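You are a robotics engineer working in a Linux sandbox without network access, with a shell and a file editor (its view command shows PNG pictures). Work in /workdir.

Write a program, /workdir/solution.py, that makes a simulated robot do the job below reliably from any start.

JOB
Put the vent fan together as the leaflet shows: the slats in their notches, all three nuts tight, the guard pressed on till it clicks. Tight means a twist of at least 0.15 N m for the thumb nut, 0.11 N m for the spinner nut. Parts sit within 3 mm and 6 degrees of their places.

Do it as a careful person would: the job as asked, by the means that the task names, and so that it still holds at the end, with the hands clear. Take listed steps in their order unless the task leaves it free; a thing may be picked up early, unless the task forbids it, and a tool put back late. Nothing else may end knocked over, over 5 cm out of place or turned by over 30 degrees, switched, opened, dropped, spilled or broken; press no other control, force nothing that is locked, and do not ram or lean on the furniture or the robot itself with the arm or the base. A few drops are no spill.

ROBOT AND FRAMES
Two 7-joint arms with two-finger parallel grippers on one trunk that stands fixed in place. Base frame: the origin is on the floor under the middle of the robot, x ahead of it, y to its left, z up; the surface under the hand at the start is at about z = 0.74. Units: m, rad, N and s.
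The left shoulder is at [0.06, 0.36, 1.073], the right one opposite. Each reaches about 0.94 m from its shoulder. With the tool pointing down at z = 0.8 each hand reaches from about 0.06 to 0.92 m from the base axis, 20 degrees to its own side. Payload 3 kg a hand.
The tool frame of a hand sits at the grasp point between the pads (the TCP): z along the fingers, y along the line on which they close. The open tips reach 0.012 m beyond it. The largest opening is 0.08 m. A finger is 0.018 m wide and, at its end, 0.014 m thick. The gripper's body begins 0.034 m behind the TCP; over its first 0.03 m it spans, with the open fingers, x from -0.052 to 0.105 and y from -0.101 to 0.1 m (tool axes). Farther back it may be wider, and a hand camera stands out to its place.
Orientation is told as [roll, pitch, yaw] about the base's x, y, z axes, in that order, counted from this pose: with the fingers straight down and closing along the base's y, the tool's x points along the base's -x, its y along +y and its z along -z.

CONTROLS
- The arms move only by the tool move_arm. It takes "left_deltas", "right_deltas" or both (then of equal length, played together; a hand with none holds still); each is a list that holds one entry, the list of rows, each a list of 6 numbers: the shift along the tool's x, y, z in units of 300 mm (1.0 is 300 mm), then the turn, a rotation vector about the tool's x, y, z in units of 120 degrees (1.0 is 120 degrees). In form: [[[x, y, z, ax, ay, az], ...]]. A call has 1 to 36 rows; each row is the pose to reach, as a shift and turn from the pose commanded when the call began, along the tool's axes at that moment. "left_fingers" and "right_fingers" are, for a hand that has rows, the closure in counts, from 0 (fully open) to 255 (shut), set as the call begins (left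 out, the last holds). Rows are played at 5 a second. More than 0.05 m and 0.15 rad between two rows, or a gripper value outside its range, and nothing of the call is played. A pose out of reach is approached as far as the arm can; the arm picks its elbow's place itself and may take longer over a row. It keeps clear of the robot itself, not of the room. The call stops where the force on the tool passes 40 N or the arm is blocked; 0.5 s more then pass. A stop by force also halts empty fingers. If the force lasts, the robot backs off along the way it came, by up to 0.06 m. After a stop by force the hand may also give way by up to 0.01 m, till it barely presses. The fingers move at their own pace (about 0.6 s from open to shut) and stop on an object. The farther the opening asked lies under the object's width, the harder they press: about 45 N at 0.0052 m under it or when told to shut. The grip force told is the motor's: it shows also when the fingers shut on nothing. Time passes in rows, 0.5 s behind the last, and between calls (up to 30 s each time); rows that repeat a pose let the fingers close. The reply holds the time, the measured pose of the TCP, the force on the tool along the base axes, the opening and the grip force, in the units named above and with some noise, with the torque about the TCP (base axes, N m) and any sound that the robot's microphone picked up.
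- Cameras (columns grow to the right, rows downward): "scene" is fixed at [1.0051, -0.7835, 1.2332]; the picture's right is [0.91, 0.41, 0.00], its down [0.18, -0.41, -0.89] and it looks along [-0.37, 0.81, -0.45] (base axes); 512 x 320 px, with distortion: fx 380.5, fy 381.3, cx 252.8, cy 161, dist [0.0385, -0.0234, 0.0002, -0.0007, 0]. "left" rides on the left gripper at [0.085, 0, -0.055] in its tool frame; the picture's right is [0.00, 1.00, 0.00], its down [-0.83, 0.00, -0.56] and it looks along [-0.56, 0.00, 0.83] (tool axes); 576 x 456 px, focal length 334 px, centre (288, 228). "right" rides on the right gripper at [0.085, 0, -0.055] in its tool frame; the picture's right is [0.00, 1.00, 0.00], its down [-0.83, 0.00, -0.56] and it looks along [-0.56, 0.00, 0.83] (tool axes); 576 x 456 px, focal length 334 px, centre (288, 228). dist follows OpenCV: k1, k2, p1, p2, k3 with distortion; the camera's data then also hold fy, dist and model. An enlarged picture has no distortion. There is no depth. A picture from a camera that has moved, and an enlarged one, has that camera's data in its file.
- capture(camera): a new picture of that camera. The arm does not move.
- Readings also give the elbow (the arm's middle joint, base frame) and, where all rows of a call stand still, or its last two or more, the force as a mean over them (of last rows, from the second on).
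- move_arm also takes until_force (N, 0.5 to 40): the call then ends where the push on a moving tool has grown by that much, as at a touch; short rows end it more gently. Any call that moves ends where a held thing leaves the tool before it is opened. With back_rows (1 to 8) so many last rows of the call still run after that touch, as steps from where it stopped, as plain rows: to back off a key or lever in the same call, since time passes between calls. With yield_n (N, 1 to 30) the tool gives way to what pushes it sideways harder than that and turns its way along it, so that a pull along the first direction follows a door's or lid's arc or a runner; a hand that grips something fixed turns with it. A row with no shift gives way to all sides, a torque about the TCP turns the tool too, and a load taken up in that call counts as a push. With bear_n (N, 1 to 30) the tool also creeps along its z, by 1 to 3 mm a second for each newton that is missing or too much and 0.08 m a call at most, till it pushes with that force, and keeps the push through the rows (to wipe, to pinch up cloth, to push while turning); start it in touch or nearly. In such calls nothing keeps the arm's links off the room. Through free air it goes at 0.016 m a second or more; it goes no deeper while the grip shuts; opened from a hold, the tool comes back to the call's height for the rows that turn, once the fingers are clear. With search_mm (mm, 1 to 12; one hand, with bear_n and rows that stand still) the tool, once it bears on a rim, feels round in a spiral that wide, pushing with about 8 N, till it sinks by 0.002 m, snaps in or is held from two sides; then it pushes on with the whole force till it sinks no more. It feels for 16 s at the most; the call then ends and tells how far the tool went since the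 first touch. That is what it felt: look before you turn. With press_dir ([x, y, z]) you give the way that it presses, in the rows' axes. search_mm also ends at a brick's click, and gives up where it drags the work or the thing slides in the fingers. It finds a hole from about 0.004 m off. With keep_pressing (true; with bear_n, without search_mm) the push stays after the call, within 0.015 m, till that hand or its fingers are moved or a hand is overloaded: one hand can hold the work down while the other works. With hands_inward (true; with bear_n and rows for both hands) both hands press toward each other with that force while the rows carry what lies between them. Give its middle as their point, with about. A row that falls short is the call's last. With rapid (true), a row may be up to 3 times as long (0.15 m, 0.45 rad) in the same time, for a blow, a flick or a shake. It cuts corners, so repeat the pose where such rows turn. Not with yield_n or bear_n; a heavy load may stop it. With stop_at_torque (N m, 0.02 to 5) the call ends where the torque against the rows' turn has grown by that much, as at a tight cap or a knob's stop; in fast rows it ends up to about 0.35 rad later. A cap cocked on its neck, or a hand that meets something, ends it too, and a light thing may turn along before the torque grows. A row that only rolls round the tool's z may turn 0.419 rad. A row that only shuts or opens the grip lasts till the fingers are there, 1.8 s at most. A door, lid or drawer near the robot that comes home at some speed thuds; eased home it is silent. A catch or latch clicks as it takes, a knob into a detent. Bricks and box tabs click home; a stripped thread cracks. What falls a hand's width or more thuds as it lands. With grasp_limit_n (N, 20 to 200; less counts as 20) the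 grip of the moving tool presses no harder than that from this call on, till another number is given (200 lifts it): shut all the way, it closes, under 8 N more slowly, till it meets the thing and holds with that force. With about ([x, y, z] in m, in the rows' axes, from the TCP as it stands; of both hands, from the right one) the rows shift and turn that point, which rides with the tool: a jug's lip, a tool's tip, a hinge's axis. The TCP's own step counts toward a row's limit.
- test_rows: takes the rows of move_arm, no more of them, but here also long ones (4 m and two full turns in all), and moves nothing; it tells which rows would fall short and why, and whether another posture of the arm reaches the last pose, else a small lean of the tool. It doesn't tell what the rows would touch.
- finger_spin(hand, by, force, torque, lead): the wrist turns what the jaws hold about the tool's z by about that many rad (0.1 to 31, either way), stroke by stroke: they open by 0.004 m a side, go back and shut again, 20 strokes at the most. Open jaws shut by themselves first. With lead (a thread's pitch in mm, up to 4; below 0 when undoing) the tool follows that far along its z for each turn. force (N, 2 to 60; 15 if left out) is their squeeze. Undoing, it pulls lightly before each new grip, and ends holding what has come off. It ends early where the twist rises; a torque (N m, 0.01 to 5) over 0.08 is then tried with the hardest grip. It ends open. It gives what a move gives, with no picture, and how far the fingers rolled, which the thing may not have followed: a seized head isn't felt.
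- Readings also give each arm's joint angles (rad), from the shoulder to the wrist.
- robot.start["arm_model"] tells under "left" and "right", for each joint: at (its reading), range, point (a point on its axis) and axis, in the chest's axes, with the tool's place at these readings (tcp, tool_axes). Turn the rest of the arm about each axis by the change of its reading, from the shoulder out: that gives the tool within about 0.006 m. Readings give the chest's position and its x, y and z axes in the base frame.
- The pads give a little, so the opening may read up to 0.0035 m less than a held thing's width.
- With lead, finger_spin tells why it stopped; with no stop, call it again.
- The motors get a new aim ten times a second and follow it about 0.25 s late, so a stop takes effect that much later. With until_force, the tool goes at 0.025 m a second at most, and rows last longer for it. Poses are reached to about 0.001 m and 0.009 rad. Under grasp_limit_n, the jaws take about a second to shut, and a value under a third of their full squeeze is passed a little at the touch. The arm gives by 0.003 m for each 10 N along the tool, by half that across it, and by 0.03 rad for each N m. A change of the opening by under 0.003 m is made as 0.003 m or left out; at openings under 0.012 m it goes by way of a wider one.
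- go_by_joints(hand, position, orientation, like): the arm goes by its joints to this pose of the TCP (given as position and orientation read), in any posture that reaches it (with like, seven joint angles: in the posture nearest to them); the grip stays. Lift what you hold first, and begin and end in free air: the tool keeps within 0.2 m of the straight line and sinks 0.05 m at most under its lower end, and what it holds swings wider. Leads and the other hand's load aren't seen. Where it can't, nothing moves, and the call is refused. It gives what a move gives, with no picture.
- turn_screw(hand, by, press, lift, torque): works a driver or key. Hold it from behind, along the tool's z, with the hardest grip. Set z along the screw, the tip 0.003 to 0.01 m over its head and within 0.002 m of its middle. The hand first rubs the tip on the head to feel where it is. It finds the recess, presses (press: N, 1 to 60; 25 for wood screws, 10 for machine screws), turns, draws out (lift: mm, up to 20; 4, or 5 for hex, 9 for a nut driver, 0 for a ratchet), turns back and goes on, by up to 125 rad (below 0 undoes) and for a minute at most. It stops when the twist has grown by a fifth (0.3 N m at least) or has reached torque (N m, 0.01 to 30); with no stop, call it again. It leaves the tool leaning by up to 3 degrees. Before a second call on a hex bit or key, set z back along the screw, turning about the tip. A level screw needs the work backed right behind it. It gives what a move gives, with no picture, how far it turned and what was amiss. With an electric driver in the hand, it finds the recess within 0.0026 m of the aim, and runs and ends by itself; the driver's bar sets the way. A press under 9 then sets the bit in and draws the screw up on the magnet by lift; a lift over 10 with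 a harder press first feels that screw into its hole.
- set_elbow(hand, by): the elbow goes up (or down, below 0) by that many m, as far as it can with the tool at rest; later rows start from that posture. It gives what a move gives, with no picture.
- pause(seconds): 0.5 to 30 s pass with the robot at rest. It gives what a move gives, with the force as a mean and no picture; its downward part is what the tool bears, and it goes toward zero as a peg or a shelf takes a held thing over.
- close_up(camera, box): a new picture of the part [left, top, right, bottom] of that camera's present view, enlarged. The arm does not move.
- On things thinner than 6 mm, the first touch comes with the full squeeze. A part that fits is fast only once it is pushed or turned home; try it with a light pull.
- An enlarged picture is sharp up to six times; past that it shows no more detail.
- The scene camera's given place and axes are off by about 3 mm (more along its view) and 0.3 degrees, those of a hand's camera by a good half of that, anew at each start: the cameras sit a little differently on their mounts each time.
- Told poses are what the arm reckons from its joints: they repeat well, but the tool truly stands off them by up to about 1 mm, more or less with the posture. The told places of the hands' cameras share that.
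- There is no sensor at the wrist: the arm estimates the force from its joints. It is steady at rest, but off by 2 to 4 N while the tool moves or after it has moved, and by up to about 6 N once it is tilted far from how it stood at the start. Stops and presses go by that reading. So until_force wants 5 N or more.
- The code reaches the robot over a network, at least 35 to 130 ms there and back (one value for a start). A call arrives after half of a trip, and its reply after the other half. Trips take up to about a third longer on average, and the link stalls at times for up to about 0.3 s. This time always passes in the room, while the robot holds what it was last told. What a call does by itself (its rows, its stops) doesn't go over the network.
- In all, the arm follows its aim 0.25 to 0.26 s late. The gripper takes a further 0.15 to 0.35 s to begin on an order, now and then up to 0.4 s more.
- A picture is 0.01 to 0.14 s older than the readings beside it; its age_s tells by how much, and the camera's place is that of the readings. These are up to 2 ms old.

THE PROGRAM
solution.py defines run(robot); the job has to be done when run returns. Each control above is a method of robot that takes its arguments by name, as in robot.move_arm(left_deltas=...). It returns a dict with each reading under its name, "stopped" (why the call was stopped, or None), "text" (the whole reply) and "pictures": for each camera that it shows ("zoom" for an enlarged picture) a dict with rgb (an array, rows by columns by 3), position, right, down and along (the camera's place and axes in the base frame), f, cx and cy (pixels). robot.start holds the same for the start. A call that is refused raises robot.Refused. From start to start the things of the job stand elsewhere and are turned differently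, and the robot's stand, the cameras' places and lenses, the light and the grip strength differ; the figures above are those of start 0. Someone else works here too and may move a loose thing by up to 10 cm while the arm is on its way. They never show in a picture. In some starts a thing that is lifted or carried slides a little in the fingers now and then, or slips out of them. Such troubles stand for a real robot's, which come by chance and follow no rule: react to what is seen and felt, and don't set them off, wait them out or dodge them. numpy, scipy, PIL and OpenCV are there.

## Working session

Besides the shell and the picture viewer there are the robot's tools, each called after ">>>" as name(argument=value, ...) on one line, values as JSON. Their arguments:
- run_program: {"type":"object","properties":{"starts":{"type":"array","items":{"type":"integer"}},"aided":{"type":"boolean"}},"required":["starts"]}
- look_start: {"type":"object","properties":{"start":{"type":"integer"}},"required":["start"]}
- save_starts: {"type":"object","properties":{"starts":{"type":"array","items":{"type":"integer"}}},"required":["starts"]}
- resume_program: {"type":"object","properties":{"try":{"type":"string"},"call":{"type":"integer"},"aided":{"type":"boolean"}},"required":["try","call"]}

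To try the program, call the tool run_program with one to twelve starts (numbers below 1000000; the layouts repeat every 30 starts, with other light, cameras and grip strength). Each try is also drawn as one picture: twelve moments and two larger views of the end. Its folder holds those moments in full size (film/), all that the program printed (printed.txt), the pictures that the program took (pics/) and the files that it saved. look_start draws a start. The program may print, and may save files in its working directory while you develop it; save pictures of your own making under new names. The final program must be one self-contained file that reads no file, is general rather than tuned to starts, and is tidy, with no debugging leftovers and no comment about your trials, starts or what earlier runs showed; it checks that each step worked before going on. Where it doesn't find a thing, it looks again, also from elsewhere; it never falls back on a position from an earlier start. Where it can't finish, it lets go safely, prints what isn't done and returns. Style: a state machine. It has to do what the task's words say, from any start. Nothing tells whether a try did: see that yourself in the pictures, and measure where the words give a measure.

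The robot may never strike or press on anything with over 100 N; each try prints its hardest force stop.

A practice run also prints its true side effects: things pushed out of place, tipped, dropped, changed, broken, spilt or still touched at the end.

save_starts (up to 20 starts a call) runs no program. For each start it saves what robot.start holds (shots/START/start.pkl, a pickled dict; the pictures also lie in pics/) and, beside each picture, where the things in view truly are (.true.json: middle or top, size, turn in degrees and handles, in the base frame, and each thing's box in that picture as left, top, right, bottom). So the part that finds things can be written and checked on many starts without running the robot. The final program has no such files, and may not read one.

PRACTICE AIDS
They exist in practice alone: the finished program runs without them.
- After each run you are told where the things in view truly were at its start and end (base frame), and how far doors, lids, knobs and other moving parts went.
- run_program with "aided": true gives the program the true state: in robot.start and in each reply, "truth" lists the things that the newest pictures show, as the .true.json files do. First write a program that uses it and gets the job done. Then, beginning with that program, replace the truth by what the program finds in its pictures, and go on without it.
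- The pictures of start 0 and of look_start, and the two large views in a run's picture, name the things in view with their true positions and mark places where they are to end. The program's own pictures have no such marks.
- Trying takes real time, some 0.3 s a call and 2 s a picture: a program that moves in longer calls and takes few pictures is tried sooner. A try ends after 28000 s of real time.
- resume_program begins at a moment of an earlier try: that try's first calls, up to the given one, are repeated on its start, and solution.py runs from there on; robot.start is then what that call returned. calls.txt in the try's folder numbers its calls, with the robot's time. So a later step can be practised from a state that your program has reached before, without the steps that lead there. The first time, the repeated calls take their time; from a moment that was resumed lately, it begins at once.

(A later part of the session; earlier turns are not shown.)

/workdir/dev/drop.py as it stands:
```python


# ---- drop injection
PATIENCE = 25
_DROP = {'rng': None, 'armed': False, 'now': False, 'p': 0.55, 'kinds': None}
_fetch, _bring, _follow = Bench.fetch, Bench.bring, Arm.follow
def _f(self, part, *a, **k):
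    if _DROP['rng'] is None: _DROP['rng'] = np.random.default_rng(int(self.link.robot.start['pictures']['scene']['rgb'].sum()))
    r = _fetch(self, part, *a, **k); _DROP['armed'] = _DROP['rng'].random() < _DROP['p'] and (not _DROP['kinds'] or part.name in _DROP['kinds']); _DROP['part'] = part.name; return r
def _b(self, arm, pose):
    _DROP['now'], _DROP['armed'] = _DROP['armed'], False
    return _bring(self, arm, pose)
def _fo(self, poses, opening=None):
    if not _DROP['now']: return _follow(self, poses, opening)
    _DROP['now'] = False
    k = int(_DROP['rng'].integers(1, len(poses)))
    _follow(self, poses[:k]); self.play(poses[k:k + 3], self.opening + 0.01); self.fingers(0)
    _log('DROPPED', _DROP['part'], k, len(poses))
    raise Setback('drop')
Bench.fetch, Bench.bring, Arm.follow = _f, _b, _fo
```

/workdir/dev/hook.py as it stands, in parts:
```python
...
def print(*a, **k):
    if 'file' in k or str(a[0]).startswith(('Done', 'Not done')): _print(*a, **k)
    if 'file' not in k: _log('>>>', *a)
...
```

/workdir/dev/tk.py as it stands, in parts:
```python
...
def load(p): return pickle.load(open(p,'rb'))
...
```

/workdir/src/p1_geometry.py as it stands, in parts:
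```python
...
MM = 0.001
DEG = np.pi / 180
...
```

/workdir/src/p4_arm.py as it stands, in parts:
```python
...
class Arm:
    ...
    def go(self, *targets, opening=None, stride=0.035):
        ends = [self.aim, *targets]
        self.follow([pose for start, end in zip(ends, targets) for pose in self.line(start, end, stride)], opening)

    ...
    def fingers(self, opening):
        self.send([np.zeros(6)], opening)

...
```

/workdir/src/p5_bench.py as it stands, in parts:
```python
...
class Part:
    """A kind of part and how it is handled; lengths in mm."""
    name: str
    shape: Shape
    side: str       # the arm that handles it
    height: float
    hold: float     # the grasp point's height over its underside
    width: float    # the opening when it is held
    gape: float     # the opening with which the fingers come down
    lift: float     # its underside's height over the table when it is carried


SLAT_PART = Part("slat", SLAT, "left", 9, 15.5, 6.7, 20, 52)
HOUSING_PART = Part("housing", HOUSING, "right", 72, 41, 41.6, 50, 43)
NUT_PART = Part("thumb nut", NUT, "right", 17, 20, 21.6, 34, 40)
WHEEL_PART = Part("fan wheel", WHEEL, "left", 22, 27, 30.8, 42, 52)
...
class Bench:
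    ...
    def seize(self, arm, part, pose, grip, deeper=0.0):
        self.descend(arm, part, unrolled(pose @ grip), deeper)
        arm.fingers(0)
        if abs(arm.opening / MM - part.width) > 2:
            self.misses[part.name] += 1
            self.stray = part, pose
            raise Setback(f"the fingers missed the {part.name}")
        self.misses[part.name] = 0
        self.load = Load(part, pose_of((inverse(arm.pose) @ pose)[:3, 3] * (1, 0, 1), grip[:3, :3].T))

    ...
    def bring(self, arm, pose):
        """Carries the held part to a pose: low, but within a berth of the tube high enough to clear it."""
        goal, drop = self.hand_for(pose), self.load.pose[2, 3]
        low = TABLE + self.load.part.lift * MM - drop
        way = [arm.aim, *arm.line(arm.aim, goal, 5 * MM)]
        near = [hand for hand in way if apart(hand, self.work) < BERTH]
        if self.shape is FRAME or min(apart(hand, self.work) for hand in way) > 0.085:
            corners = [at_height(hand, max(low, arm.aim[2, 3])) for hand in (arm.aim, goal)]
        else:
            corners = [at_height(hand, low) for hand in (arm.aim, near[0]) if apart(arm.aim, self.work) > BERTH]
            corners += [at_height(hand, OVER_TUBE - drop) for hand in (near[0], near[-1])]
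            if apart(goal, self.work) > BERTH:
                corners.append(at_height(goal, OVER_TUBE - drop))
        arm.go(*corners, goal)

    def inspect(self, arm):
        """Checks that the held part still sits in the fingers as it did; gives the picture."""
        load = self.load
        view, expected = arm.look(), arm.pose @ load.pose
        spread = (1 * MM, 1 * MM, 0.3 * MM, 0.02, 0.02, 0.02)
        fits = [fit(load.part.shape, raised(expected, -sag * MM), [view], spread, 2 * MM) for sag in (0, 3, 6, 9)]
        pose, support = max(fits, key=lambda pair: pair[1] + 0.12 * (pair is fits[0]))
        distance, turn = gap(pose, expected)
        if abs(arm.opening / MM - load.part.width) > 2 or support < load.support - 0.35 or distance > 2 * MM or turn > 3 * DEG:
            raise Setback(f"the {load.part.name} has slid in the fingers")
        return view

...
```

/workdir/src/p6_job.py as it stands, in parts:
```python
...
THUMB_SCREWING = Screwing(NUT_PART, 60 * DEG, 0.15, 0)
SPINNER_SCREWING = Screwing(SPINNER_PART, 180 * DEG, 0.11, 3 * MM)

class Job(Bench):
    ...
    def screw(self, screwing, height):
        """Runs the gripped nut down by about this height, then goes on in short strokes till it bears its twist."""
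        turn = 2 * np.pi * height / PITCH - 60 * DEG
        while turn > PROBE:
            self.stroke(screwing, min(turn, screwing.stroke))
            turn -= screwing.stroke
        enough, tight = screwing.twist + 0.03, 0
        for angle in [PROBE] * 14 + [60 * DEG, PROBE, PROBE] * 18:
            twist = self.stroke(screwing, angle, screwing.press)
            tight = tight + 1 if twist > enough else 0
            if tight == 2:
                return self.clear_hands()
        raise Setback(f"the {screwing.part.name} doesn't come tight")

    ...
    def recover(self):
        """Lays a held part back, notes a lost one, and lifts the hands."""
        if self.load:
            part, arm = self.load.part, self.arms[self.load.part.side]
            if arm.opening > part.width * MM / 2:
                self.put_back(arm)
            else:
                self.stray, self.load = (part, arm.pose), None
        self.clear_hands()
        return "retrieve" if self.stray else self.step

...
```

```bash
cd /workdir && cat > dev/ed.py <<'EOF'
def sub(p,pairs):
    p='/workdir/src/'+p; s=open(p).read()
    for a,b in pairs:
        assert s.count(a)==1,(p,a,s.count(a)); s=s.replace(a,b)
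    open(p,'w').write(s)
def between(p,a,b,new):
    p='/workdir/src/'+p; s=open(p).read(); i=s.index(a); j=s.index(b,i) if b else len(s)
    open(p,'w').write(s[:i]+new+s[j:])
EOF
python - <<'EOF'
exec(open('/workdir/dev/ed.py').read())
sub('p6_job.py',[
('''            if arm.opening > part.width * MM / 2:
''','''            arm.fingers(0)
            if part.fills(arm):
'''),
('if abs(arm.opening / MM - part.width) > 2:','if not part.fills(arm):'),
('''        enough, tight = screwing.twist + 0.03, 0
''','''        enough, tight = 1.4 * screwing.twist, 0
'''),
('180 * DEG, 0.11, 3 * MM)','180 * DEG, 0.11, 4 * MM)'),
])
sub('p5_bench.py',[
('''when it is carried

''','''when it is carried

    def fills(self, arm):
        return abs(arm.opening / MM - self.width) < 2

'''),
('if abs(arm.opening / MM - part.width) > 2:','if not part.fills(arm):'),
('if abs(arm.opening / MM - load.part.width) > 2 or','if not load.part.fills(arm) or'),
('arm.go(*corners, goal)','arm.go(*corners, goal, stride=0.02)'),
])
EOF
./build.sh dev dev/drop.py
```

```text
1465 solution.py
```

>>> run_program(starts=[0,1,3,5,9,10,11,12], aided=true)

```text
start 0: the program ran to its end; ended at 1520 s after 1007 calls; force stops 1, the hardest at 40 N; side effects: none; picture: runs/029_start0/film.png
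truly, at the start (base frame, m): louvre frame middle [0.644, -0.014, 0.755], turned 90.0 degrees; louvre slat middle [0.711, 0.174, 0.749], turned -178.0 degrees; louvre slat middle [0.71, 0.229, 0.749], turned -178.0 degrees; louvre slat middle [0.708, 0.284, 0.749], turned -178.0 degrees; louvre slat middle [0.707, 0.339, 0.749], turned -178.0 degrees; motor housing middle [0.592, -0.295, 0.78], turned 90.0 degrees; fan wheel middle [0.559, 0.321, 0.755], turned 92.0 degrees; thumb nut middle [0.725, -0.37, 0.752], turned 90.0 degrees; thumb nut middle [0.725, -0.3, 0.752], turned 90.0 degrees; spinner nut middle [0.725, -0.225, 0.753], turned 90.0 degrees; finger guard middle [0.563, 0.193, 0.765], turned 92.0 degrees; fan leaflet middle [0.372, -0.037, 0.873], turned 89.0 degrees; fan housing tray middle [0.64, -0.295, 0.747], turned 90.0 degrees; slat tray middle [0.641, 0.255, 0.747], turned 92.0 degrees
truly, at the end (base frame, m): louvre frame middle [0.607, -0.026, 0.755], turned -153.0 degrees; louvre slat middle [0.588, 0.011, 0.751], turned -153.0 degrees; louvre slat middle [0.601, -0.014, 0.751], turned -153.0 degrees; louvre slat middle [0.614, -0.039, 0.751], turned -153.0 degrees; louvre slat middle [0.627, -0.064, 0.751], turned -153.0 degrees; motor housing middle [0.607, -0.026, 0.792], turned -153.0 degrees; fan wheel middle [0.607, -0.026, 0.807], turned 45.0 degrees; thumb nut middle [0.579, -0.115, 0.768], turned 81.0 degrees; thumb nut middle [0.636, 0.063, 0.768], turned -125.0 degrees; spinner nut middle [0.607, -0.026, 0.827], turned 153.0 degrees; finger guard middle [0.607, -0.026, 0.835], turned 92.0 degrees; fan housing tray middle [0.64, -0.295, 0.747], turned 90.0 degrees; slat tray middle [0.641, 0.255, 0.747], turned 92.0 degrees
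Done.

start 1: the program ran to its end; ended at 1515 s after 989 calls; force stops 0; side effects: none; picture: runs/029_start1/film.png
truly, at the start (base frame, m): louvre frame middle [0.667, 0.037, 0.755], turned 96.0 degrees; louvre slat middle [0.758, 0.202, 0.749], turned 180.0 degrees; louvre slat middle [0.758, 0.257, 0.749], turned 180.0 degrees; louvre slat middle [0.758, 0.312, 0.749], turned 180.0 degrees; louvre slat middle [0.758, 0.367, 0.749], turned 180.0 degrees; motor housing middle [0.642, -0.245, 0.78], turned 90.0 degrees; fan wheel middle [0.61, 0.353, 0.755], turned 90.0 degrees; thumb nut middle [0.775, -0.32, 0.752], turned 90.0 degrees; thumb nut middle [0.775, -0.25, 0.752], turned 90.0 degrees; spinner nut middle [0.775, -0.175, 0.753], turned 90.0 degrees; finger guard middle [0.61, 0.225, 0.765], turned 90.0 degrees; fan leaflet middle [0.428, 0.026, 0.873], turned 90.0 degrees; fan housing tray middle [0.69, -0.245, 0.747], turned 90.0 degrees; slat tray middle [0.69, 0.285, 0.747], turned 90.0 degrees
truly, at the end (base frame, m): louvre frame middle [0.664, 0.011, 0.755], turned -136.0 degrees; motor housing middle [0.664, 0.011, 0.792], turned -136.0 degrees; fan wheel middle [0.615, 0.352, 0.759], turned 31.0 degrees; thumb nut middle [0.662, -0.082, 0.768], turned 100.0 degrees; thumb nut middle [0.666, 0.104, 0.768], turned -81.0 degrees; spinner nut middle [0.775, -0.175, 0.753], turned 90.0 degrees; finger guard middle [0.61, 0.254, 0.765], turned 90.0 degrees; slat tray middle [0.69, 0.285, 0.747], turned 90.0 degrees; fan housing tray middle [0.69, -0.245, 0.747], turned 90.0 degrees; fan leaflet middle [0.428, 0.026, 0.873], turned 90.0 degrees
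Not done: wheel, spinner, guard, finish

start 3: the program ran to its end; ended at 859 s after 465 calls; force stops 0; side effects: none; picture: runs/029_start3/film.png
truly, at the start (base frame, m): louvre frame middle [0.536, -0.001, 0.755], turned -5.0 degrees; louvre slat middle [0.664, 0.211, 0.749], turned 178.0 degrees; louvre slat middle [0.666, 0.266, 0.749], turned 178.0 degrees; louvre slat middle [0.667, 0.321, 0.749], turned 178.0 degrees; louvre slat middle [0.669, 0.376, 0.749], turned 178.0 degrees; motor housing middle [0.533, -0.255, 0.78], turned 93.0 degrees; fan wheel middle [0.52, 0.365, 0.755], turned 88.0 degrees; thumb nut middle [0.669, -0.323, 0.752], turned 93.0 degrees; thumb nut middle [0.666, -0.253, 0.752], turned 93.0 degrees; spinner nut middle [0.662, -0.178, 0.753], turned 93.0 degrees; finger guard middle [0.517, 0.237, 0.765], turned 88.0 degrees; slat tray middle [0.598, 0.295, 0.747], turned 88.0 degrees; fan housing tray middle [0.581, -0.253, 0.747], turned 93.0 degrees; fan leaflet middle [0.315, 0.056, 0.873], turned 90.0 degrees
truly, at the end (base frame, m): louvre frame middle [0.542, 0.026, 0.755], turned 44.0 degrees; louvre slat middle [0.571, -0.004, 0.751], turned 44.0 degrees; louvre slat middle [0.536, 0.05, 0.751], turned 56.0 degrees; louvre slat middle [0.611, 0.096, 0.757], turned 80.0 degrees; louvre slat middle [0.669, 0.376, 0.749], turned 178.0 degrees; motor housing middle [0.533, -0.255, 0.78], turned 93.0 degrees; fan wheel middle [0.52, 0.365, 0.755], turned 88.0 degrees; thumb nut middle [0.669, -0.323, 0.752], turned 93.0 degrees; thumb nut middle [0.666, -0.253, 0.752], turned 93.0 degrees; spinner nut middle [0.662, -0.178, 0.753], turned 93.0 degrees; finger guard middle [0.517, 0.237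, 0.765], turned 88.0 degrees; fan housing tray middle [0.581, -0.253, 0.747], turned 93.0 degrees; fan leaflet middle [0.315, 0.056, 0.873], turned 90.0 degrees; slat tray middle [0.598, 0.295, 0.747], turned 88.0 degrees
Not done: slats, housing, thumb_nut, wheel, spinner, guard, finish

start 5: the program ran to its end; ended at 480 s after 260 calls; force stops 0; side effects: none; picture: runs/029_start5/film.png
truly, at the start (base frame, m): louvre frame middle [0.646, 0.097, 0.755], turned 94.0 degrees; louvre slat middle [0.733, 0.261, 0.749], turned -176.0 degrees; louvre slat middle [0.729, 0.316, 0.749], turned -176.0 degrees; louvre slat middle [0.725, 0.371, 0.749], turned -176.0 degrees; louvre slat middle [0.721, 0.425, 0.749], turned -176.0 degrees; motor housing middle [0.582, -0.199, 0.78], turned 90.0 degrees; fan wheel middle [0.575, 0.4, 0.755], turned 94.0 degrees; thumb nut middle [0.716, -0.274, 0.752], turned 90.0 degrees; thumb nut middle [0.715, -0.204, 0.752], turned 90.0 degrees; spinner nut middle [0.715, -0.129, 0.753], turned 90.0 degrees; finger guard middle [0.584, 0.273, 0.765], turned 94.0 degrees; slat tray middle [0.66, 0.338, 0.747], turned 94.0 degrees; fan housing tray middle [0.63, -0.199, 0.747], turned 90.0 degrees; fan leaflet middle [0.374, 0.038, 0.873], turned 90.0 degrees
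truly, at the end (base frame, m): louvre frame middle [0.608, 0.06, 0.755], turned 46.0 degrees; louvre slat middle [0.693, 0.14, 0.753], turned 126.0 degrees; louvre slat middle [0.729, 0.316, 0.749], turned -176.0 degrees; louvre slat middle [0.725, 0.371, 0.749], turned -176.0 degrees; louvre slat middle [0.721, 0.425, 0.749], turned -176.0 degrees; motor housing middle [0.582, -0.199, 0.78], turned 90.0 degrees; fan wheel middle [0.575, 0.4, 0.755], turned 94.0 degrees; thumb nut middle [0.716, -0.274, 0.752], turned 90.0 degrees; thumb nut middle [0.715, -0.204, 0.752], turned 90.0 degrees; spinner nut middle [0.715, -0.129, 0.753], turned 90.0 degrees; finger guard middle [0.584, 0.273, 0.765], turned 94.0 degrees; fan housing tray middle [0.63, -0.199, 0.747], turned 90.0 degrees; fan leaflet middle [0.374, 0.038, 0.873], turned 90.0 degrees; slat tray middle [0.66, 0.338, 0.747], turned 94.0 degrees
Not done: slats, housing, thumb_nut, wheel, spinner, guard, finish

start 9: the program ran to its end; ended at 1742 s after 1141 calls; force stops 1, the hardest at 40 N; side effects: none; picture: runs/029_start9/film.png
truly, at the start (base frame, m): louvre frame middle [0.593, -0.04, 0.755], turned 68.0 degrees; louvre slat middle [0.72, 0.157, 0.749], turned -176.0 degrees; louvre slat middle [0.717, 0.212, 0.749], turned -176.0 degrees; louvre slat middle [0.713, 0.267, 0.749], turned -176.0 degrees; louvre slat middle [0.709, 0.322, 0.749], turned -176.0 degrees; motor housing middle [0.585, -0.301, 0.78], turned 90.0 degrees; fan wheel middle [0.563, 0.298, 0.755], turned 94.0 degrees; thumb nut middle [0.717, -0.377, 0.752], turned 90.0 degrees; thumb nut middle [0.718, -0.307, 0.752], turned 90.0 degrees; spinner nut middle [0.718, -0.232, 0.753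], turned 90.0 degrees; finger guard middle [0.571, 0.171, 0.765], turned 94.0 degrees; slat tray middle [0.647, 0.236, 0.747], turned 94.0 degrees; fan housing tray middle [0.633, -0.301, 0.747], turned 90.0 degrees; fan leaflet middle [0.366, -0.061, 0.873], turned 89.0 degrees
truly, at the end (base frame, m): louvre frame middle [0.601, -0.046, 0.755], turned -137.0 degrees; motor housing middle [0.601, -0.045, 0.792], turned -137.0 degrees; fan wheel middle [0.566, 0.298, 0.759], turned -130.0 degrees; thumb nut middle [0.598, -0.139, 0.768], turned 76.0 degrees; thumb nut middle [0.604, 0.048, 0.768], turned -81.0 degrees; spinner nut middle [0.718, -0.232, 0.753], turned 90.0 degrees; finger guard middle [0.564, 0.193, 0.765], turned 84.0 degrees; slat tray middle [0.647, 0.236, 0.747], turned 94.0 degrees; fan housing tray middle [0.633, -0.301, 0.747], turned 90.0 degrees; fan leaflet middle [0.366, -0.061, 0.873], turned 89.0 degrees
Not done: wheel, spinner, guard, finish

start 10: the program ran to its end; ended at 864 s after 488 calls; force stops 0; side effects: none; picture: runs/029_start10/film.png
truly, at the start (base frame, m): louvre frame middle [0.76, 0.07, 0.755], turned 90.0 degrees; louvre slat middle [0.809, 0.238, 0.749], turned 175.0 degrees; louvre slat middle [0.814, 0.293, 0.749], turned 175.0 degrees; louvre slat middle [0.818, 0.348, 0.749], turned 175.0 degrees; louvre slat middle [0.823, 0.402, 0.749], turned 175.0 degrees; motor housing middle [0.684, -0.212, 0.78], turned 87.0 degrees; fan wheel middle [0.674, 0.4, 0.755], turned 85.0 degrees; thumb nut middle [0.813, -0.294, 0.752], turned 87.0 degrees; thumb nut middle [0.817, -0.224, 0.752], turned 87.0 degrees; spinner nut middle [0.821, -0.149, 0.753], turned 87.0 degrees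; finger guard middle [0.663, 0.273, 0.765], turned 85.0 degrees; slat tray middle [0.748, 0.326, 0.747], turned 85.0 degrees; fan leaflet middle [0.463, 0.061, 0.873], turned 92.0 degrees
truly, at the end (base frame, m): louvre frame middle [0.694, 0.065, 0.755], turned 46.0 degrees; louvre slat middle [0.724, 0.035, 0.751], turned 46.0 degrees; louvre slat middle [0.703, 0.055, 0.751], turned 46.0 degrees; louvre slat middle [0.684, 0.075, 0.751], turned 46.0 degrees; louvre slat middle [0.681, 0.15, 0.769], turned 84.0 degrees; motor housing middle [0.684, -0.212, 0.78], turned 87.0 degrees; fan wheel middle [0.674, 0.4, 0.755], turned 85.0 degrees; thumb nut middle [0.813, -0.294, 0.752], turned 87.0 degrees; thumb nut middle [0.817, -0.224, 0.752], turned 87.0 degrees; spinner nut middle [0.821, -0.149, 0.753], turned 87.0 degrees; finger guard middle [0.664, 0.273, 0.765], turned 85.0 degrees; fan leaflet middle [0.463, 0.061, 0.873], turned 92.0 degrees; fan housing tray middle [0.732, -0.214, 0.747], turned 87.0 degrees; slat tray middle [0.748, 0.326, 0.747], turned 85.0 degrees
Not done: slats, housing, thumb_nut, wheel, spinner, guard, finish

start 11: the program ran to its end; ended at 1799 s after 1152 calls; force stops 0; side effects: none; picture: runs/029_start11/film.png
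truly, at the start (base frame, m): louvre frame middle [0.691, 0.044, 0.755], turned 95.0 degrees; louvre slat middle [0.764, 0.204, 0.749], turned -178.0 degrees; louvre slat middle [0.763, 0.259, 0.749], turned -178.0 degrees; louvre slat middle [0.761, 0.314, 0.749], turned -178.0 degrees; louvre slat middle [0.759, 0.369, 0.749], turned -178.0 degrees; motor housing middle [0.642, -0.256, 0.78], turned 90.0 degrees; fan wheel middle [0.612, 0.35, 0.755], turned 92.0 degrees; thumb nut middle [0.775, -0.331, 0.752], turned 90.0 degrees; thumb nut middle [0.775, -0.261, 0.752], turned 90.0 degrees; spinner nut middle [0.775, -0.186, 0.753], turned 90.0 degrees; finger guard middle [0.616, 0.222, 0.765], turned 92.0 degrees; fan leaflet middle [0.422, 0.002, 0.873], turned 89.0 degrees; fan housing tray middle [0.69, -0.256, 0.747], turned 90.0 degrees; slat tray middle [0.694, 0.284, 0.747], turned 92.0 degrees
truly, at the end (base frame, m): 
Not done: thumb_nut, wheel, spinner, guard, finish

start 12: the program ran to its end; ended at 683 s after 375 calls; force stops 0; side effects: none; picture: runs/029_start12/film.png
truly, at the start (base frame, m): louvre frame middle [0.735, -0.021, 0.755], turned 96.0 degrees; louvre slat middle [0.827, 0.163, 0.749], turned 180.0 degrees; louvre slat middle [0.827, 0.218, 0.749], turned 180.0 degrees; louvre slat middle [0.827, 0.273, 0.749], turned 180.0 degrees; louvre slat middle [0.827, 0.328, 0.749], turned 180.0 degrees; motor housing middle [0.69, -0.297, 0.78], turned 90.0 degrees; fan wheel middle [0.679, 0.315, 0.755], turned 90.0 degrees; thumb nut middle [0.823, -0.372, 0.752], turned 90.0 degrees; thumb nut middle [0.823, -0.302, 0.752], turned 90.0 degrees; spinner nut middle [0.823, -0.227, 0.753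], turned 90.0 degrees; finger guard middle [0.679, 0.187, 0.765], turned 90.0 degrees; fan leaflet middle [0.467, -0.058, 0.873], turned 91.0 degrees; slat tray middle [0.759, 0.246, 0.747], turned 90.0 degrees
truly, at the end (base frame, m): louvre frame middle [0.701, -0.022, 0.755], turned 45.0 degrees; louvre slat middle [0.731, -0.051, 0.751], turned 45.0 degrees; louvre slat middle [0.786, 0.136, 0.753], turned 145.0 degrees; louvre slat middle [0.828, 0.279, 0.749], turned 179.0 degrees; louvre slat middle [0.827, 0.328, 0.749], turned 180.0 degrees; motor housing middle [0.69, -0.297, 0.78], turned 90.0 degrees; fan wheel middle [0.679, 0.315, 0.755], turned 90.0 degrees; thumb nut middle [0.823, -0.372, 0.752], turned 90.0 degrees; thumb nut middle [0.823, -0.302, 0.752], turned 90.0 degrees; spinner nut middle [0.823, -0.227, 0.753], turned 90.0 degrees; finger guard middle [0.678, 0.187, 0.765], turned 90.0 degrees; slat tray middle [0.759, 0.246, 0.747], turned 90.0 degrees; fan housing tray middle [0.738, -0.297, 0.747], turned 90.0 degrees; fan leaflet middle [0.467, -0.058, 0.873], turned 91.0 degrees
Not done: slats, housing, thumb_nut, wheel, spinner, guard, finish
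```

```bash
cd /workdir && cat > dev/dig.py <<'EOF'
import sys,re,glob,itertools
for d in sorted(glob.glob(f'/workdir/runs/{sys.argv[1]}_start*'),key=lambda s:int(s.split('start')[-1])):
    if len(sys.argv)>2 and d.split('start')[-1] not in sys.argv[2:]: continue
    L=open(d+'/log.txt').read().split('\n'); out=[]; last={}; call=''
    names={'slat':'louvre slat','housing':'motor housing'}
    for i,l in enumerate(L):
        if l.startswith('#'): call=l.split()[0]
        if l.startswith('DROPPED'):
            m=re.match(r'DROPPED (.*) (\d+) (\d+)',l); nm=names.get(m[1],m[1])
            hand=[x for x in L[:i] if x.startswith('#') and ' p=' in x][-1]; p=[float(x)/1000 for x in re.search(r'p=\[([^]]*)\]',hand)[1].split(',')]
            c=[x for x in L[max(0,i-14):i] if 'TRUTH' in x and nm in x]
            c=[x for x in c if sum((a-float(b))**2 for a,b in zip(p[:2],re.search(r'\[([^]]*)\]',x)[1].split(',')))<0.09**2]
            out.append(f'\n  {call} DROP {m[1]} {m[2]}/{m[3]} '+(re.sub(r'.*TRUTH [a-z ]*','',c[-1]).replace('0.','.') if c else '?'))
        elif l.startswith('>>>') and not l.endswith(': drop'):
            t=l[4:].replace('the fingers ','').replace(' the ',' ').replace('retrieve:','R:').replace('something at ','')
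            t=re.sub(r'stopped in row \d+ \(\w+ hand\): ','',t); out.append(t[:64].split(';')[0])
        elif 'Traceback' in l: out.append('CRASH')
    print(d.split('/')[-1],' | '.join(f'{k}'+(f' x{n}' if (n:=len(list(g)))>1 else '') for k,g in itertools.groupby(out))[:int(1500)])
EOF
python dev/dig.py 029
```

```text
029_start0 
  #35 DROP slat 23/24 [.631, -.056, .751] 45.0 0 [.746, .755] | 
  #73 DROP slat 13/24 [.699, .064, .745] 127.0 0 [.74, .749] | 
  #131 DROP slat 19/24 [.618, -.014, .755] 55.0 9 [.74, .77] | 
  #213 DROP slat 21/24 [.571, .001, .756] 45.0 5 [.746, .766] | R: met slat x2 | 
  #298 DROP housing 13/17 [.596, -.038, .8] 51.0 5 [.756, .844] | 
  #334 DROP housing 11/17 [.605, -.08, .792] 42.0 0 [.756, .828] | 
  #391 DROP thumb nut 7/14 [.664, -.208, .752] 75.0 0 [.744, .761] | Done.
029_start1 
  #78 DROP slat 1/24 [.759, .312, .749] -18.0 0 [.744, .753] | 
  #114 DROP slat 5/24 [.751, .287, .749] 161.0 0 [.744, .753] | 
  #197 DROP housing 14/17 [.639, .021, .799] 45.0 6 [.756, .842] | 
  #682 DROP fan wheel 5/25 [.603, .33, .755] 74.0 1 [.744, .767] | 
  #722 DROP fan wheel 16/25 [.645, .144, .774] -78.0 11 [.752, .796] | 
  #760 DROP fan wheel 16/25 [.647, .142, .771] -24.0 16 [.742, .8] | wheel: fan wheel has moved x23 | Not done: wheel, spinner, guard, finish
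029_start3 
  #55 DROP slat 18/23 [.543, .046, .752] 5.0 156 [.732, .772] | R: slat has moved x3 | R: missed slat x3 | R: slat has moved | R: missed slat | R: slat has moved | R: missed slat | R: slat has moved | R: missed slat x2 | slats: slat has moved | 
  #244 DROP slat 22/24 [.57, -.003, .796] 44.0 0 [.791, .801] | 
  #283 DROP slat 3/24 [.658, .204, .749] -179.0 0 [.744, .753] | 
  #319 DROP slat 17/24 [.597, .043, .761] 68.0 0 [.756, .765] | 
  #379 DROP slat 15/23 [.609, .096, .757] 79.0 13 [.738, .775] | R: met slat | R: slat has moved | R: missed slat x5 | Not done: slats, housing, thumb_nut, wheel, spinner, guard, fini
029_start5 
  #34 DROP slat 18/24 [.649, .074, .758] 72.0 14 [.739, .776] | 
  #70 DROP slat 14/24 [.693, .14, .753] 126.0 90 [.74, .766] | R: slat has moved | R: missed slat | R: slat has moved x2 | R: missed slat x2 | R: slat has moved x18 | Not done: slats, housing, thumb_nut, wheel, spinner, guard, fini
029_start9 
  #56 DROP slat 7/24 [.693, .164, .754] 166.0 5 [.743, .765] | 
  #92 DROP slat 16/24 [.658, .04, .764] 95.0 78 [.738, .789] | R: slat has moved | R: missed slat | R: slat has moved x2 | R: missed slat x2 | R: slat has moved | R: missed slat | R: slat has moved | R: missed slat x2 | 
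  #266 DROP slat 11/24 [.667, .079, .754] 125.0 9 [.74, .769] | 
  #841 DROP fan wheel 10/25 [.598, .117, .769] 123.0 25 [.738, .801] | 
  #877 DROP fan wheel 16/25 [.568, .095, .765] 161.0 0 [.754, .776] | 
  #913 DROP fan wheel 8/25 [.622, .153, .768] -14.0 22 [.733, .803] | wheel: fan wheel has moved x23 | Not done: wheel, spinner, guard, finish
029_start10 slats: slat has slid in fingers | 
  #121 DROP slat 17/23 [.679, .138, .769] 85.0 90 [.756, .782] | R: missed slat | R: met slat x9 | slats: no slat is in sight | R: slat has moved | R: missed slat | R: slat has moved | R: missed slat | slats: no slat is in sight | R: missed slat x3 | R: met slat | R: slat has moved | R: missed slat | R: met slat x2 | Not done: slats, housing, thumb_nut, wheel, spinner, guard, fini
029_start11 
  #78 DROP slat 14/24 [.69, .128, .76] 93.0 2 [.753, .767] | R: missed slat x2 | R: slat has moved | R: met slat | R: slat has moved | R: missed slat | 
  #178 DROP slat 12/24 [.721, .153, .758] 108.0 13 [.74, .777] | R: met slat x3 | 
  #269 DROP slat 7/24 [.731, .271, .749] 145.0 0 [.744, .753] | R: slat has moved | slats: no slat is in sight | R: missed slat | slats: no slat is in sight | R: slat has moved x4 | R: missed slat | R: met slat | 
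  #487 DROP slat 12/23 [.682, .172, .756] 23.0 12 [.743, .768] | 
  #547 DROP housing 14/17 [.649, .007, .8] 48.0 6 [.756, .844] | R: housing has moved x2 | 
  #640 DROP thumb nut 13/14 [.656, -.08, .774] 6.0 0 [.766, .783] | 
  #676 DROP thumb nut 10/14 [.68, -.116, .748] 7.0 0 [.74, .757] | 
  #927 DROP thumb nut 12/17 [.687, -.154, .789] 68.0 0 [.78, .797] | R: met thumb nut | R: thumb nut has moved x2 | R: met thumb nut | thumb_nut: work is not in sight x19 | Not done: thumb_nut, wheel, spinner, guard, finish
029_start12 
  #55 DROP slat 13/24 [.76, .074, .76] 105.0 1 [.754, .766] | 
  #91 DROP slat 3/24 [.825, .208, .749] 173.0 0 [.744, .753] | 
  #128 DROP slat 21/24 [.71, -.028, .756] 48.0 5 [.746, .766] | 
  #166 DROP slat 4/24 [.818, .199, .749] 164.0 0 [.744, .753] | 
  #202 DROP slat 8/23 [.785, .136, .754] 145.0 171 [.741, .767] | R: met slat | R: slat has moved x6 | R: missed slat | R: slat has moved x8 | R: missed slat | R: slat has moved x4 | Not done: slats, housing, thumb_nut, wheel, spinner, guard, fini
```

```bash
cd /workdir && cat > dev/cut.sh <<'EOF'
#!/bin/bash
# cut.sh run first last [pattern]
awk -v a=$2 -v b=$3 '/^#/{n=substr($1,2)+0} n>=a && n<=b' /workdir/runs/$1/log.txt | grep -E "${4:-.}" | sed -E 's/ j=\[[^]]*\] w=[0-9]+//; s/Tz=[-0-9.]+ //; s/ t=[0-9.]+ n=[0-9]+//; s/move_a //; s/stopped in row [0-9]+ \([a-z]+ hand\): //; s/; the commanded.*//; s/\{.until_force.: 7\}/UF/; s/the force on the tool changed by as much as was asked/touch/; s/ +/ /g' | cut -c1-${5:-210}
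EOF
chmod +x dev/cut.sh; dev/cut.sh 029_start11 925 985 "TRUTH (thumb|louvre frame)|askew|fit|>>>|UF|until|PIC" | head -60; echo; dev/cut.sh 029_start11 78 135 "TRUTH louvre slat|askew|>>>|v=\[[0-9]+, |until" | head -40
```

```text
 TRUTH thumb nut [0.687, -0.154, 0.789] 68.0 0 [0.78, 0.797]
>>> thumb_nut: drop
#932 PIC 238 {'camera': 'right'}
#934 PIC 239 {'camera': 'right'}
 askew NUT v=[238, 239] [680.2 -98.1 736.2 -0.6 -1.6 0.0 q=0.80]
#936 PIC 240 {'camera': 'right'}
 fit NUT v=[240] 681.2 -98.4 736.2 -0.6 -1.6 0.0 q=0.65 moved=[ 1. -0.3 -0. ]
#937 R UF p=[680.7, -97.4, 774.6] o=[0.2, 1.0, 105.2] F=[0.7, -0.4, 1.4] op=34.0 g=0.1 
#938 PIC 241 {'camera': 'right'}
 fit NUT v=[241] 680.9 -97.6 735.0 -1.6 -2.6 0.1 q=0.81 moved=[-0.2 0.8 -1.2]
 fit NUT v=[238, 239, 240, 241] 680.9 -98.4 735.5 -2.3 -2.3 0.1 q=0.77 moved=[-0.3 0.1 -0.7]
#940 R UF p=[680.3, -96.5, 772.6] o=[0.0, 2.8, 105.2] F=[-0.1, 0.1, 1.3] op=34.0 g=0.1 ["touch
>>> retrieve: the fingers met something at the thumb nut
#943 PIC 242 {'camera': 'right'}
#945 PIC 243 {'camera': 'right'}
 askew NUT v=[242, 243] [684.5 -91.3 738.5 41.9 -22.8 -8.5 q=0.62]
#947 PIC 244 {'camera': 'right'}
 fit NUT v=[244] 684.2 -92.1 738.5 41.9 -22.8 -8.5 q=0.50 moved=[-0.2 -0.8 0. ]
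>>> retrieve: the thumb nut has moved
#950 PIC 245 {'camera': 'right'}
#952 PIC 246 {'camera': 'right'}
 askew NUT v=[245, 246]
#954 PIC 247 {'camera': 'right'}
#956 PIC 248 {'camera': 'right'}
 askew NUT v=[247, 248] [683.7 -95.1 735.0 15.9 -23.3 -1.4 q=0.62]
#958 PIC 249 {'camera': 'right'}
 fit NUT v=[249] 683.9 -94.9 735.0 15.9 -23.3 -1.4 q=0.38 moved=[0.1 0.2 0. ]
>>> retrieve: the thumb nut has moved
#961 PIC 250 {'camera': 'right'}
#963 PIC 251 {'camera': 'right'}
 askew NUT v=[250, 251] [685.0 -104.2 736.2 -41.2 -24.0 8.8 q=0.63]
#966 PIC 252 {'camera': 'right'}
 fit NUT v=[252] 685.3 -105.3 736.2 -41.2 -24.0 8.8 q=0.61 moved=[ 0.3 -1.1 0. ]
#967 R UF p=[628.8, -51.4, 812.9] o=[0.2, 45.5, 139.7] F=[1.4, 1.4, 0.1] op=34.0 g=0.0 ["touch
>>> retrieve: the fingers met something at the thumb nut
#970 PIC 253 {'camera': 'right'}
#972 PIC 254 {'camera': 'right'}
 askew NUT v=[253, 254]
#974 PIC 255 {'camera': 'right'}
#976 PIC 256 {'camera': 'right'}
 askew NUT v=[255, 256]
#978 PIC 257 {'camera': 'right'}
#980 PIC 258 {'camera': 'right'}
 askew NUT v=[257, 258]
#982 PIC 259 {'camera': 'right'}
#984 PIC 260 {'camera': 'right'}
 askew NUT v=[259, 260] [651.5 96.1 759.9 -1.6 2.9 0.6 q=0.93]

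>>> slats: drop
 askew SLAT v=[26, 27] [674.7 -11.1 746.2 1.6 0.1 -134.5 q=0.90] [654.1 9.0 746.1 1.7 0.3 -134.6 q=0.87] [688.5 -24.6 749.0 5.4 0.4 45.2 q=0.78] [663.2 6.4 773.1 -2.2 -2.8 -136.7 q=0.65] [643.1 21.1 781.2 -5.2 
#88 L UF p=[689.2, -24.8, 780.1] o=[-0.1, 0.3, 45.3] F=[0.8, -0.6, 1.3] op=19.9 g=0.0 
 fit SLAT v=[26, 27, 28, 29] 688.2 -23.8 750.0 5.6 0.2 45.3 q=0.64 moved=[-0. -0.2 1. ]
#91 L UF p=[690.3, -25.3, 768.2] o=[-0.1, 0.3, 45.4] F=[0.2, -2.0, 0.4] op=19.9 g=0.0 ["touch
 TRUTH louvre slat [0.683, -0.019, 0.751] 45.0 0 [0.746, 0.755]
 TRUTH louvre slat [0.663, 0.002, 0.751] 45.0 0 [0.746, 0.755]
 TRUTH louvre slat [0.691, 0.128, 0.76] 93.0 2 [0.753, 0.767]
 TRUTH louvre slat [0.683, -0.018, 0.751] 46.0 0 [0.746, 0.755]
 TRUTH louvre slat [0.69, 0.128, 0.76] 93.0 2 [0.753, 0.766]
>>> retrieve: the fingers missed the slat
 TRUTH louvre slat [0.684, -0.02, 0.751] 45.0 0 [0.746, 0.755]
 TRUTH louvre slat [0.664, 0.0, 0.751] 45.0 0 [0.746, 0.755]
 TRUTH louvre slat [0.691, 0.128, 0.76] 94.0 2 [0.753, 0.766]
 TRUTH louvre slat [0.691, 0.128, 0.76] 94.0 2 [0.753, 0.767]
 askew SLAT v=[30, 31] [658.8 7.6 744.1 2.3 -0.8 -134.7 q=0.90] [675.9 -12.1 747.4 5.5 1.5 45.0 q=0.83] [689.0 -25.9 758.7 -7.1 0.9 45.1 q=0.80] [651.3 -27.8 781.5 -7.5 3.4 -133.5 q=0.64]
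#101 L UF p=[688.7, -25.1, 789.5] o=[0.2, 0.9, 45.4] F=[0.1, -1.3, 1.3] op=19.9 g=0.1 
 fit SLAT v=[30, 31, 32, 33] 690.3 -26.0 754.9 -3.1 -0.3 45.3 q=0.59 moved=[ 0.3 1. -3.8]
#104 L UF p=[689.5, -25.5, 768.0] o=[0.0, -0.1, 45.3] F=[0.5, -1.1, 2.9] op=19.9 g=0.0 
 TRUTH louvre slat [0.679, -0.014, 0.751] 45.0 0 [0.746, 0.755]
 TRUTH louvre slat [0.659, 0.006, 0.751] 45.0 0 [0.746, 0.755]
 TRUTH louvre slat [0.689, 0.13, 0.76] 91.0 2 [0.753, 0.767]
>>> retrieve: the fingers missed the slat
 TRUTH louvre slat [0.684, -0.019, 0.751] 45.0 0 [0.746, 0.755]
 TRUTH louvre slat [0.664, 0.001, 0.751] 45.0 0 [0.746, 0.755]
 TRUTH louvre slat [0.69, 0.129, 0.76] 93.0 2 [0.753, 0.766]
 TRUTH louvre slat [0.69, 0.129, 0.76] 93.0 2 [0.753, 0.767]
 askew SLAT v=[34, 35] [675.1 -11.2 747.7 6.3 1.4 44.5 q=0.84] [658.9 5.3 746.1 21.4 -1.3 -135.5 q=0.81] [689.5 -25.2 746.5 36.8 -2.0 45.6 q=0.65] [652.6 -29.8 782.0 11.1 1.3 -134.8 q=0.64]
>>> retrieve: the slat has moved
 askew SLAT v=[37, 38] [675.1 -11.5 748.3 5.8 2.0 44.4 q=0.90] [656.9 7.7 746.7 1.2 -0.7 -135.3 q=0.85] [689.3 -25.2 746.8 37.3 -1.8 45.5 q=0.66] [633.8 -10.4 785.4 -1.0 8.4 -134.1 q=0.61]
#121 L UF p=[709.1, -18.0, 775.0] o=[0.1, -1.8, 45.1] F=[-0.2, -1.9, 2.0] op=19.9 g=0.1 
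 fit SLAT v=[37, 38, 39, 40] 688.7 -25.3 748.5 36.5 -0.4 44.9 q=0.64 moved=[-0.2 -0.5 1.7]
#124 L UF p=[709.8, -18.0, 768.1] o=[-0.2, -0.6, 45.0] F=[0.2, -1.2, 1.4] op=19.9 g=0.3 ["touch
 TRUTH louvre slat [0.665, 0.0, 0.751] 45.0 0 [0.746, 0.755]
 TRUTH louvre slat [0.691, 0.129, 0.76] 93.0 2 [0.753, 0.767]
>>> retrieve: the fingers met something at the slat
 askew SLAT v=[41, 42] [675.6 -11.7 748.3 6.6 1.9 44.4 q=0.87] [657.5 7.5 746.7 1.3 -0.6 -135.3 q=0.84] [656.7 -25.9 783.1 10.7 0.3 -135.1 q=0.66] [689.4 -25.3 754.6 2.6 0.1 44.8 q=0.61]
>>> retrieve: the slat has moved
 askew SLAT v=[44, 45] [676.5 -11.8 747.5 3.8 1.9 44.2 q=0.87] [658.3 7.6 745.8 2.0 -0.7 -135.4 q=0.87] [689.8 -26.5 751.9 0.7 3.4 43.3 q=0.70] [649.6 -29.2 782.8 11.7 5.9 -133.2 q=0.64]
```

```bash
cd /workdir && ls && wc -l src/* && cat build.sh && cat dev/drop.py dev/hook.py
```

```text
__pycache__
build.sh
dev
mont.py
pics
runs
shots
solution.py
src
src_v1
src_v2
start0
  176 src/p1_geometry.py
  163 src/p2_shapes.py
  259 src/p3_vision.py
  143 src/p4_arm.py
  267 src/p5_bench.py
  370 src/p6_job.py
 1378 total
#!/bin/bash
# build.sh final | dev [extra.py]
cd /workdir
if [ "$1" = final ]; then cat src/p[0-9]*.py > solution.py; else cat src/p[0-9]*.py $2 dev/hook.py > solution.py; fi
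python -m py_compile solution.py && wc -l solution.py


# ---- drop injection
PATIENCE = 25
_DROP = {'rng': None, 'armed': False, 'now': False, 'p': 0.55, 'kinds': None}
_fetch, _bring, _follow = Bench.fetch, Bench.bring, Arm.follow
def _f(self, part, *a, **k):
    if _DROP['rng'] is None: _DROP['rng'] = np.random.default_rng(int(self.link.robot.start['pictures']['scene']['rgb'].sum()))
    r = _fetch(self, part, *a, **k); _DROP['armed'] = _DROP['rng'].random() < _DROP['p'] and (not _DROP['kinds'] or part.name in _DROP['kinds']); _DROP['part'] = part.name; return r
def _b(self, arm, pose):
    _DROP['now'], _DROP['armed'] = _DROP['armed'], False
    return _bring(self, arm, pose)
def _fo(self, poses, opening=None):
    if not _DROP['now']: return _follow(self, poses, opening)
    _DROP['now'] = False
    k = int(_DROP['rng'].integers(1, len(poses)))
    _follow(self, poses[:k]); self.play(poses[k:k + 3], self.opening + 0.01); self.fingers(0)
    _log('DROPPED', _DROP['part'], k, len(poses))
    raise Setback('drop')
Bench.fetch, Bench.bring, Arm.follow = _f, _b, _fo


# ---- development wrapper
import pickle as _pk, time as _tm, traceback as _tb
_T0 = _tm.time(); _LOG = open('log.txt', 'w'); _VIEWS = []; _SEEN = {}
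def _log(*a): print(*a, file=_LOG, flush=True)
def _sh(T): return ' '.join(f'{x:.1f}' for x in np.r_[T[:3, 3] * 1000, Rotation.from_matrix(T[:3, :3]).as_euler('xyz', degrees=True)])
def _nm(shape): return next((k for k, v in globals().items() if v is shape), '?')
class _Logged:
    def __init__(s, r): s.r = r; s.start = r.start; s.Refused = r.Refused; s.n = 0; s.pics = 0; s.truth(r.start)
    def truth(s, r):
        for t in r.get('truth') or []:
            key = (tuple(t['centre']), t['yaw'], t['tilt'], tuple(t['foot_top_z']))
            if key not in _SEEN.setdefault(t['name'], set()):
                _SEEN[t['name']].add(key); _log('      TRUTH', t['name'], t['centre'], t['yaw'], t['tilt'], t['foot_top_z'])
    def __getattr__(s, name):
        def call(**k):
            r = getattr(s.r, name)(**k); s.n += 1
            if name in ('capture', 'close_up'): s.pics += 1; _log(f'#{s.n} PIC {s.pics}', k); s.truth(r); return r
            if name == 'test_rows': return r
            h = k.get('hand') or ('left' if 'left_deltas' in k else 'right')
            extra = [l[:200] for l in r['text'].split('\n') if not l.startswith(('left_', 'right_', 'chest', 'time_s', 'left joints', 'right joints', 'stops so far', 'truth'))]
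            o = {a: b for a, b in k.items() if not a.endswith('deltas') and a != 'hand'}
            rows = len((k.get(h + '_deltas') or [[]])[0])
            _log(f"#{s.n} {name[:6]} {h[0].upper()} t={r['time_s']} n={rows} {o or ''} p={np.round(np.array(r[h+'_position'])*1000,1).tolist()} o={np.degrees(r[h+'_orientation']).round(1).tolist()} F={r[h+'_ft_force']} Tz={r[h+'_ft_torque'][2]} j={r[h+'_joint angles'][:3]} w={_tm.time()-_T0:.0f} op={r[h+'_opening']*1000:.1f} g={r[h+'_gripper_force']} {extra or ''}")
            s.truth(r)
            return r
        return call
_depth = [0]
_fit, _find, _vinit = fit, find, View.__init__
def fit(shape, guess, views, spread, *a, **k):
    T, q = _fit(shape, guess, views, spread, *a, **k)
    if not _depth[0]: _log(f'   fit {_nm(shape)} v={[v.index for v in views]} {_sh(T)} q={q:.2f} moved={np.round((T[:3,3]-guess[:3,3])*1e3,1)}')
    return T, q
def find(shape, view, *a, **k):
    _depth[0] += 1; r = _find(shape, view, *a, **k); _depth[0] -= 1
    _log(f'   find {_nm(shape)} v={view.index}', *[f'[{_sh(T)} q={q:.2f}]' for T, q in r])
    return r
_askew = find_askew
def find_askew(shape, views, *a, **k):
    _depth[0] += 1; r = _askew(shape, views, *a, **k); _depth[0] -= 1
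    _log(f'   askew {_nm(shape)} v={[v.index for v in views]}', *[f'[{_sh(T)} q={q:.2f}]' for T, q in r])
    return r
_stroke = Job.stroke
def _st(self, screwing, angle, press=0.0):
    t = _stroke(self, screwing, angle, press); _log(f'   twist {angle/DEG:.0f} {t:.2f}'); return t
Job.stroke = _st
def _init(self, picture, place, opening, mount):
    _vinit(self, picture, place, opening, mount); self.index = len(_VIEWS) + 1
    _VIEWS.append(({k: v for k, v in picture.items() if k != 'rgb'}, place, opening, mount)); _pk.dump(_VIEWS, open('views.pkl', 'wb'))
View.__init__ = _init
_print = print
def print(*a, **k):
    if 'file' in k or str(a[0]).startswith(('Done', 'Not done')): _print(*a, **k)
    if 'file' not in k: _log('>>>', *a)
_run = run
def run(robot):
    try: _run(_Logged(robot))
    except Exception: _log(_tb.format_exc()); raise
if 'Job' in globals():
    def _wrap(name):
        f = getattr(Job, name)
        def g(self, *a, **k):
            _log('==', name); return f(self, *a, **k)
        setattr(Job, name, g)
    for _n, _f in list(vars(Job).items()):
        if callable(_f) and _f.__code__.co_argcount == 1 and _n not in ('on_spot', 'facing'): _wrap(_n)
```

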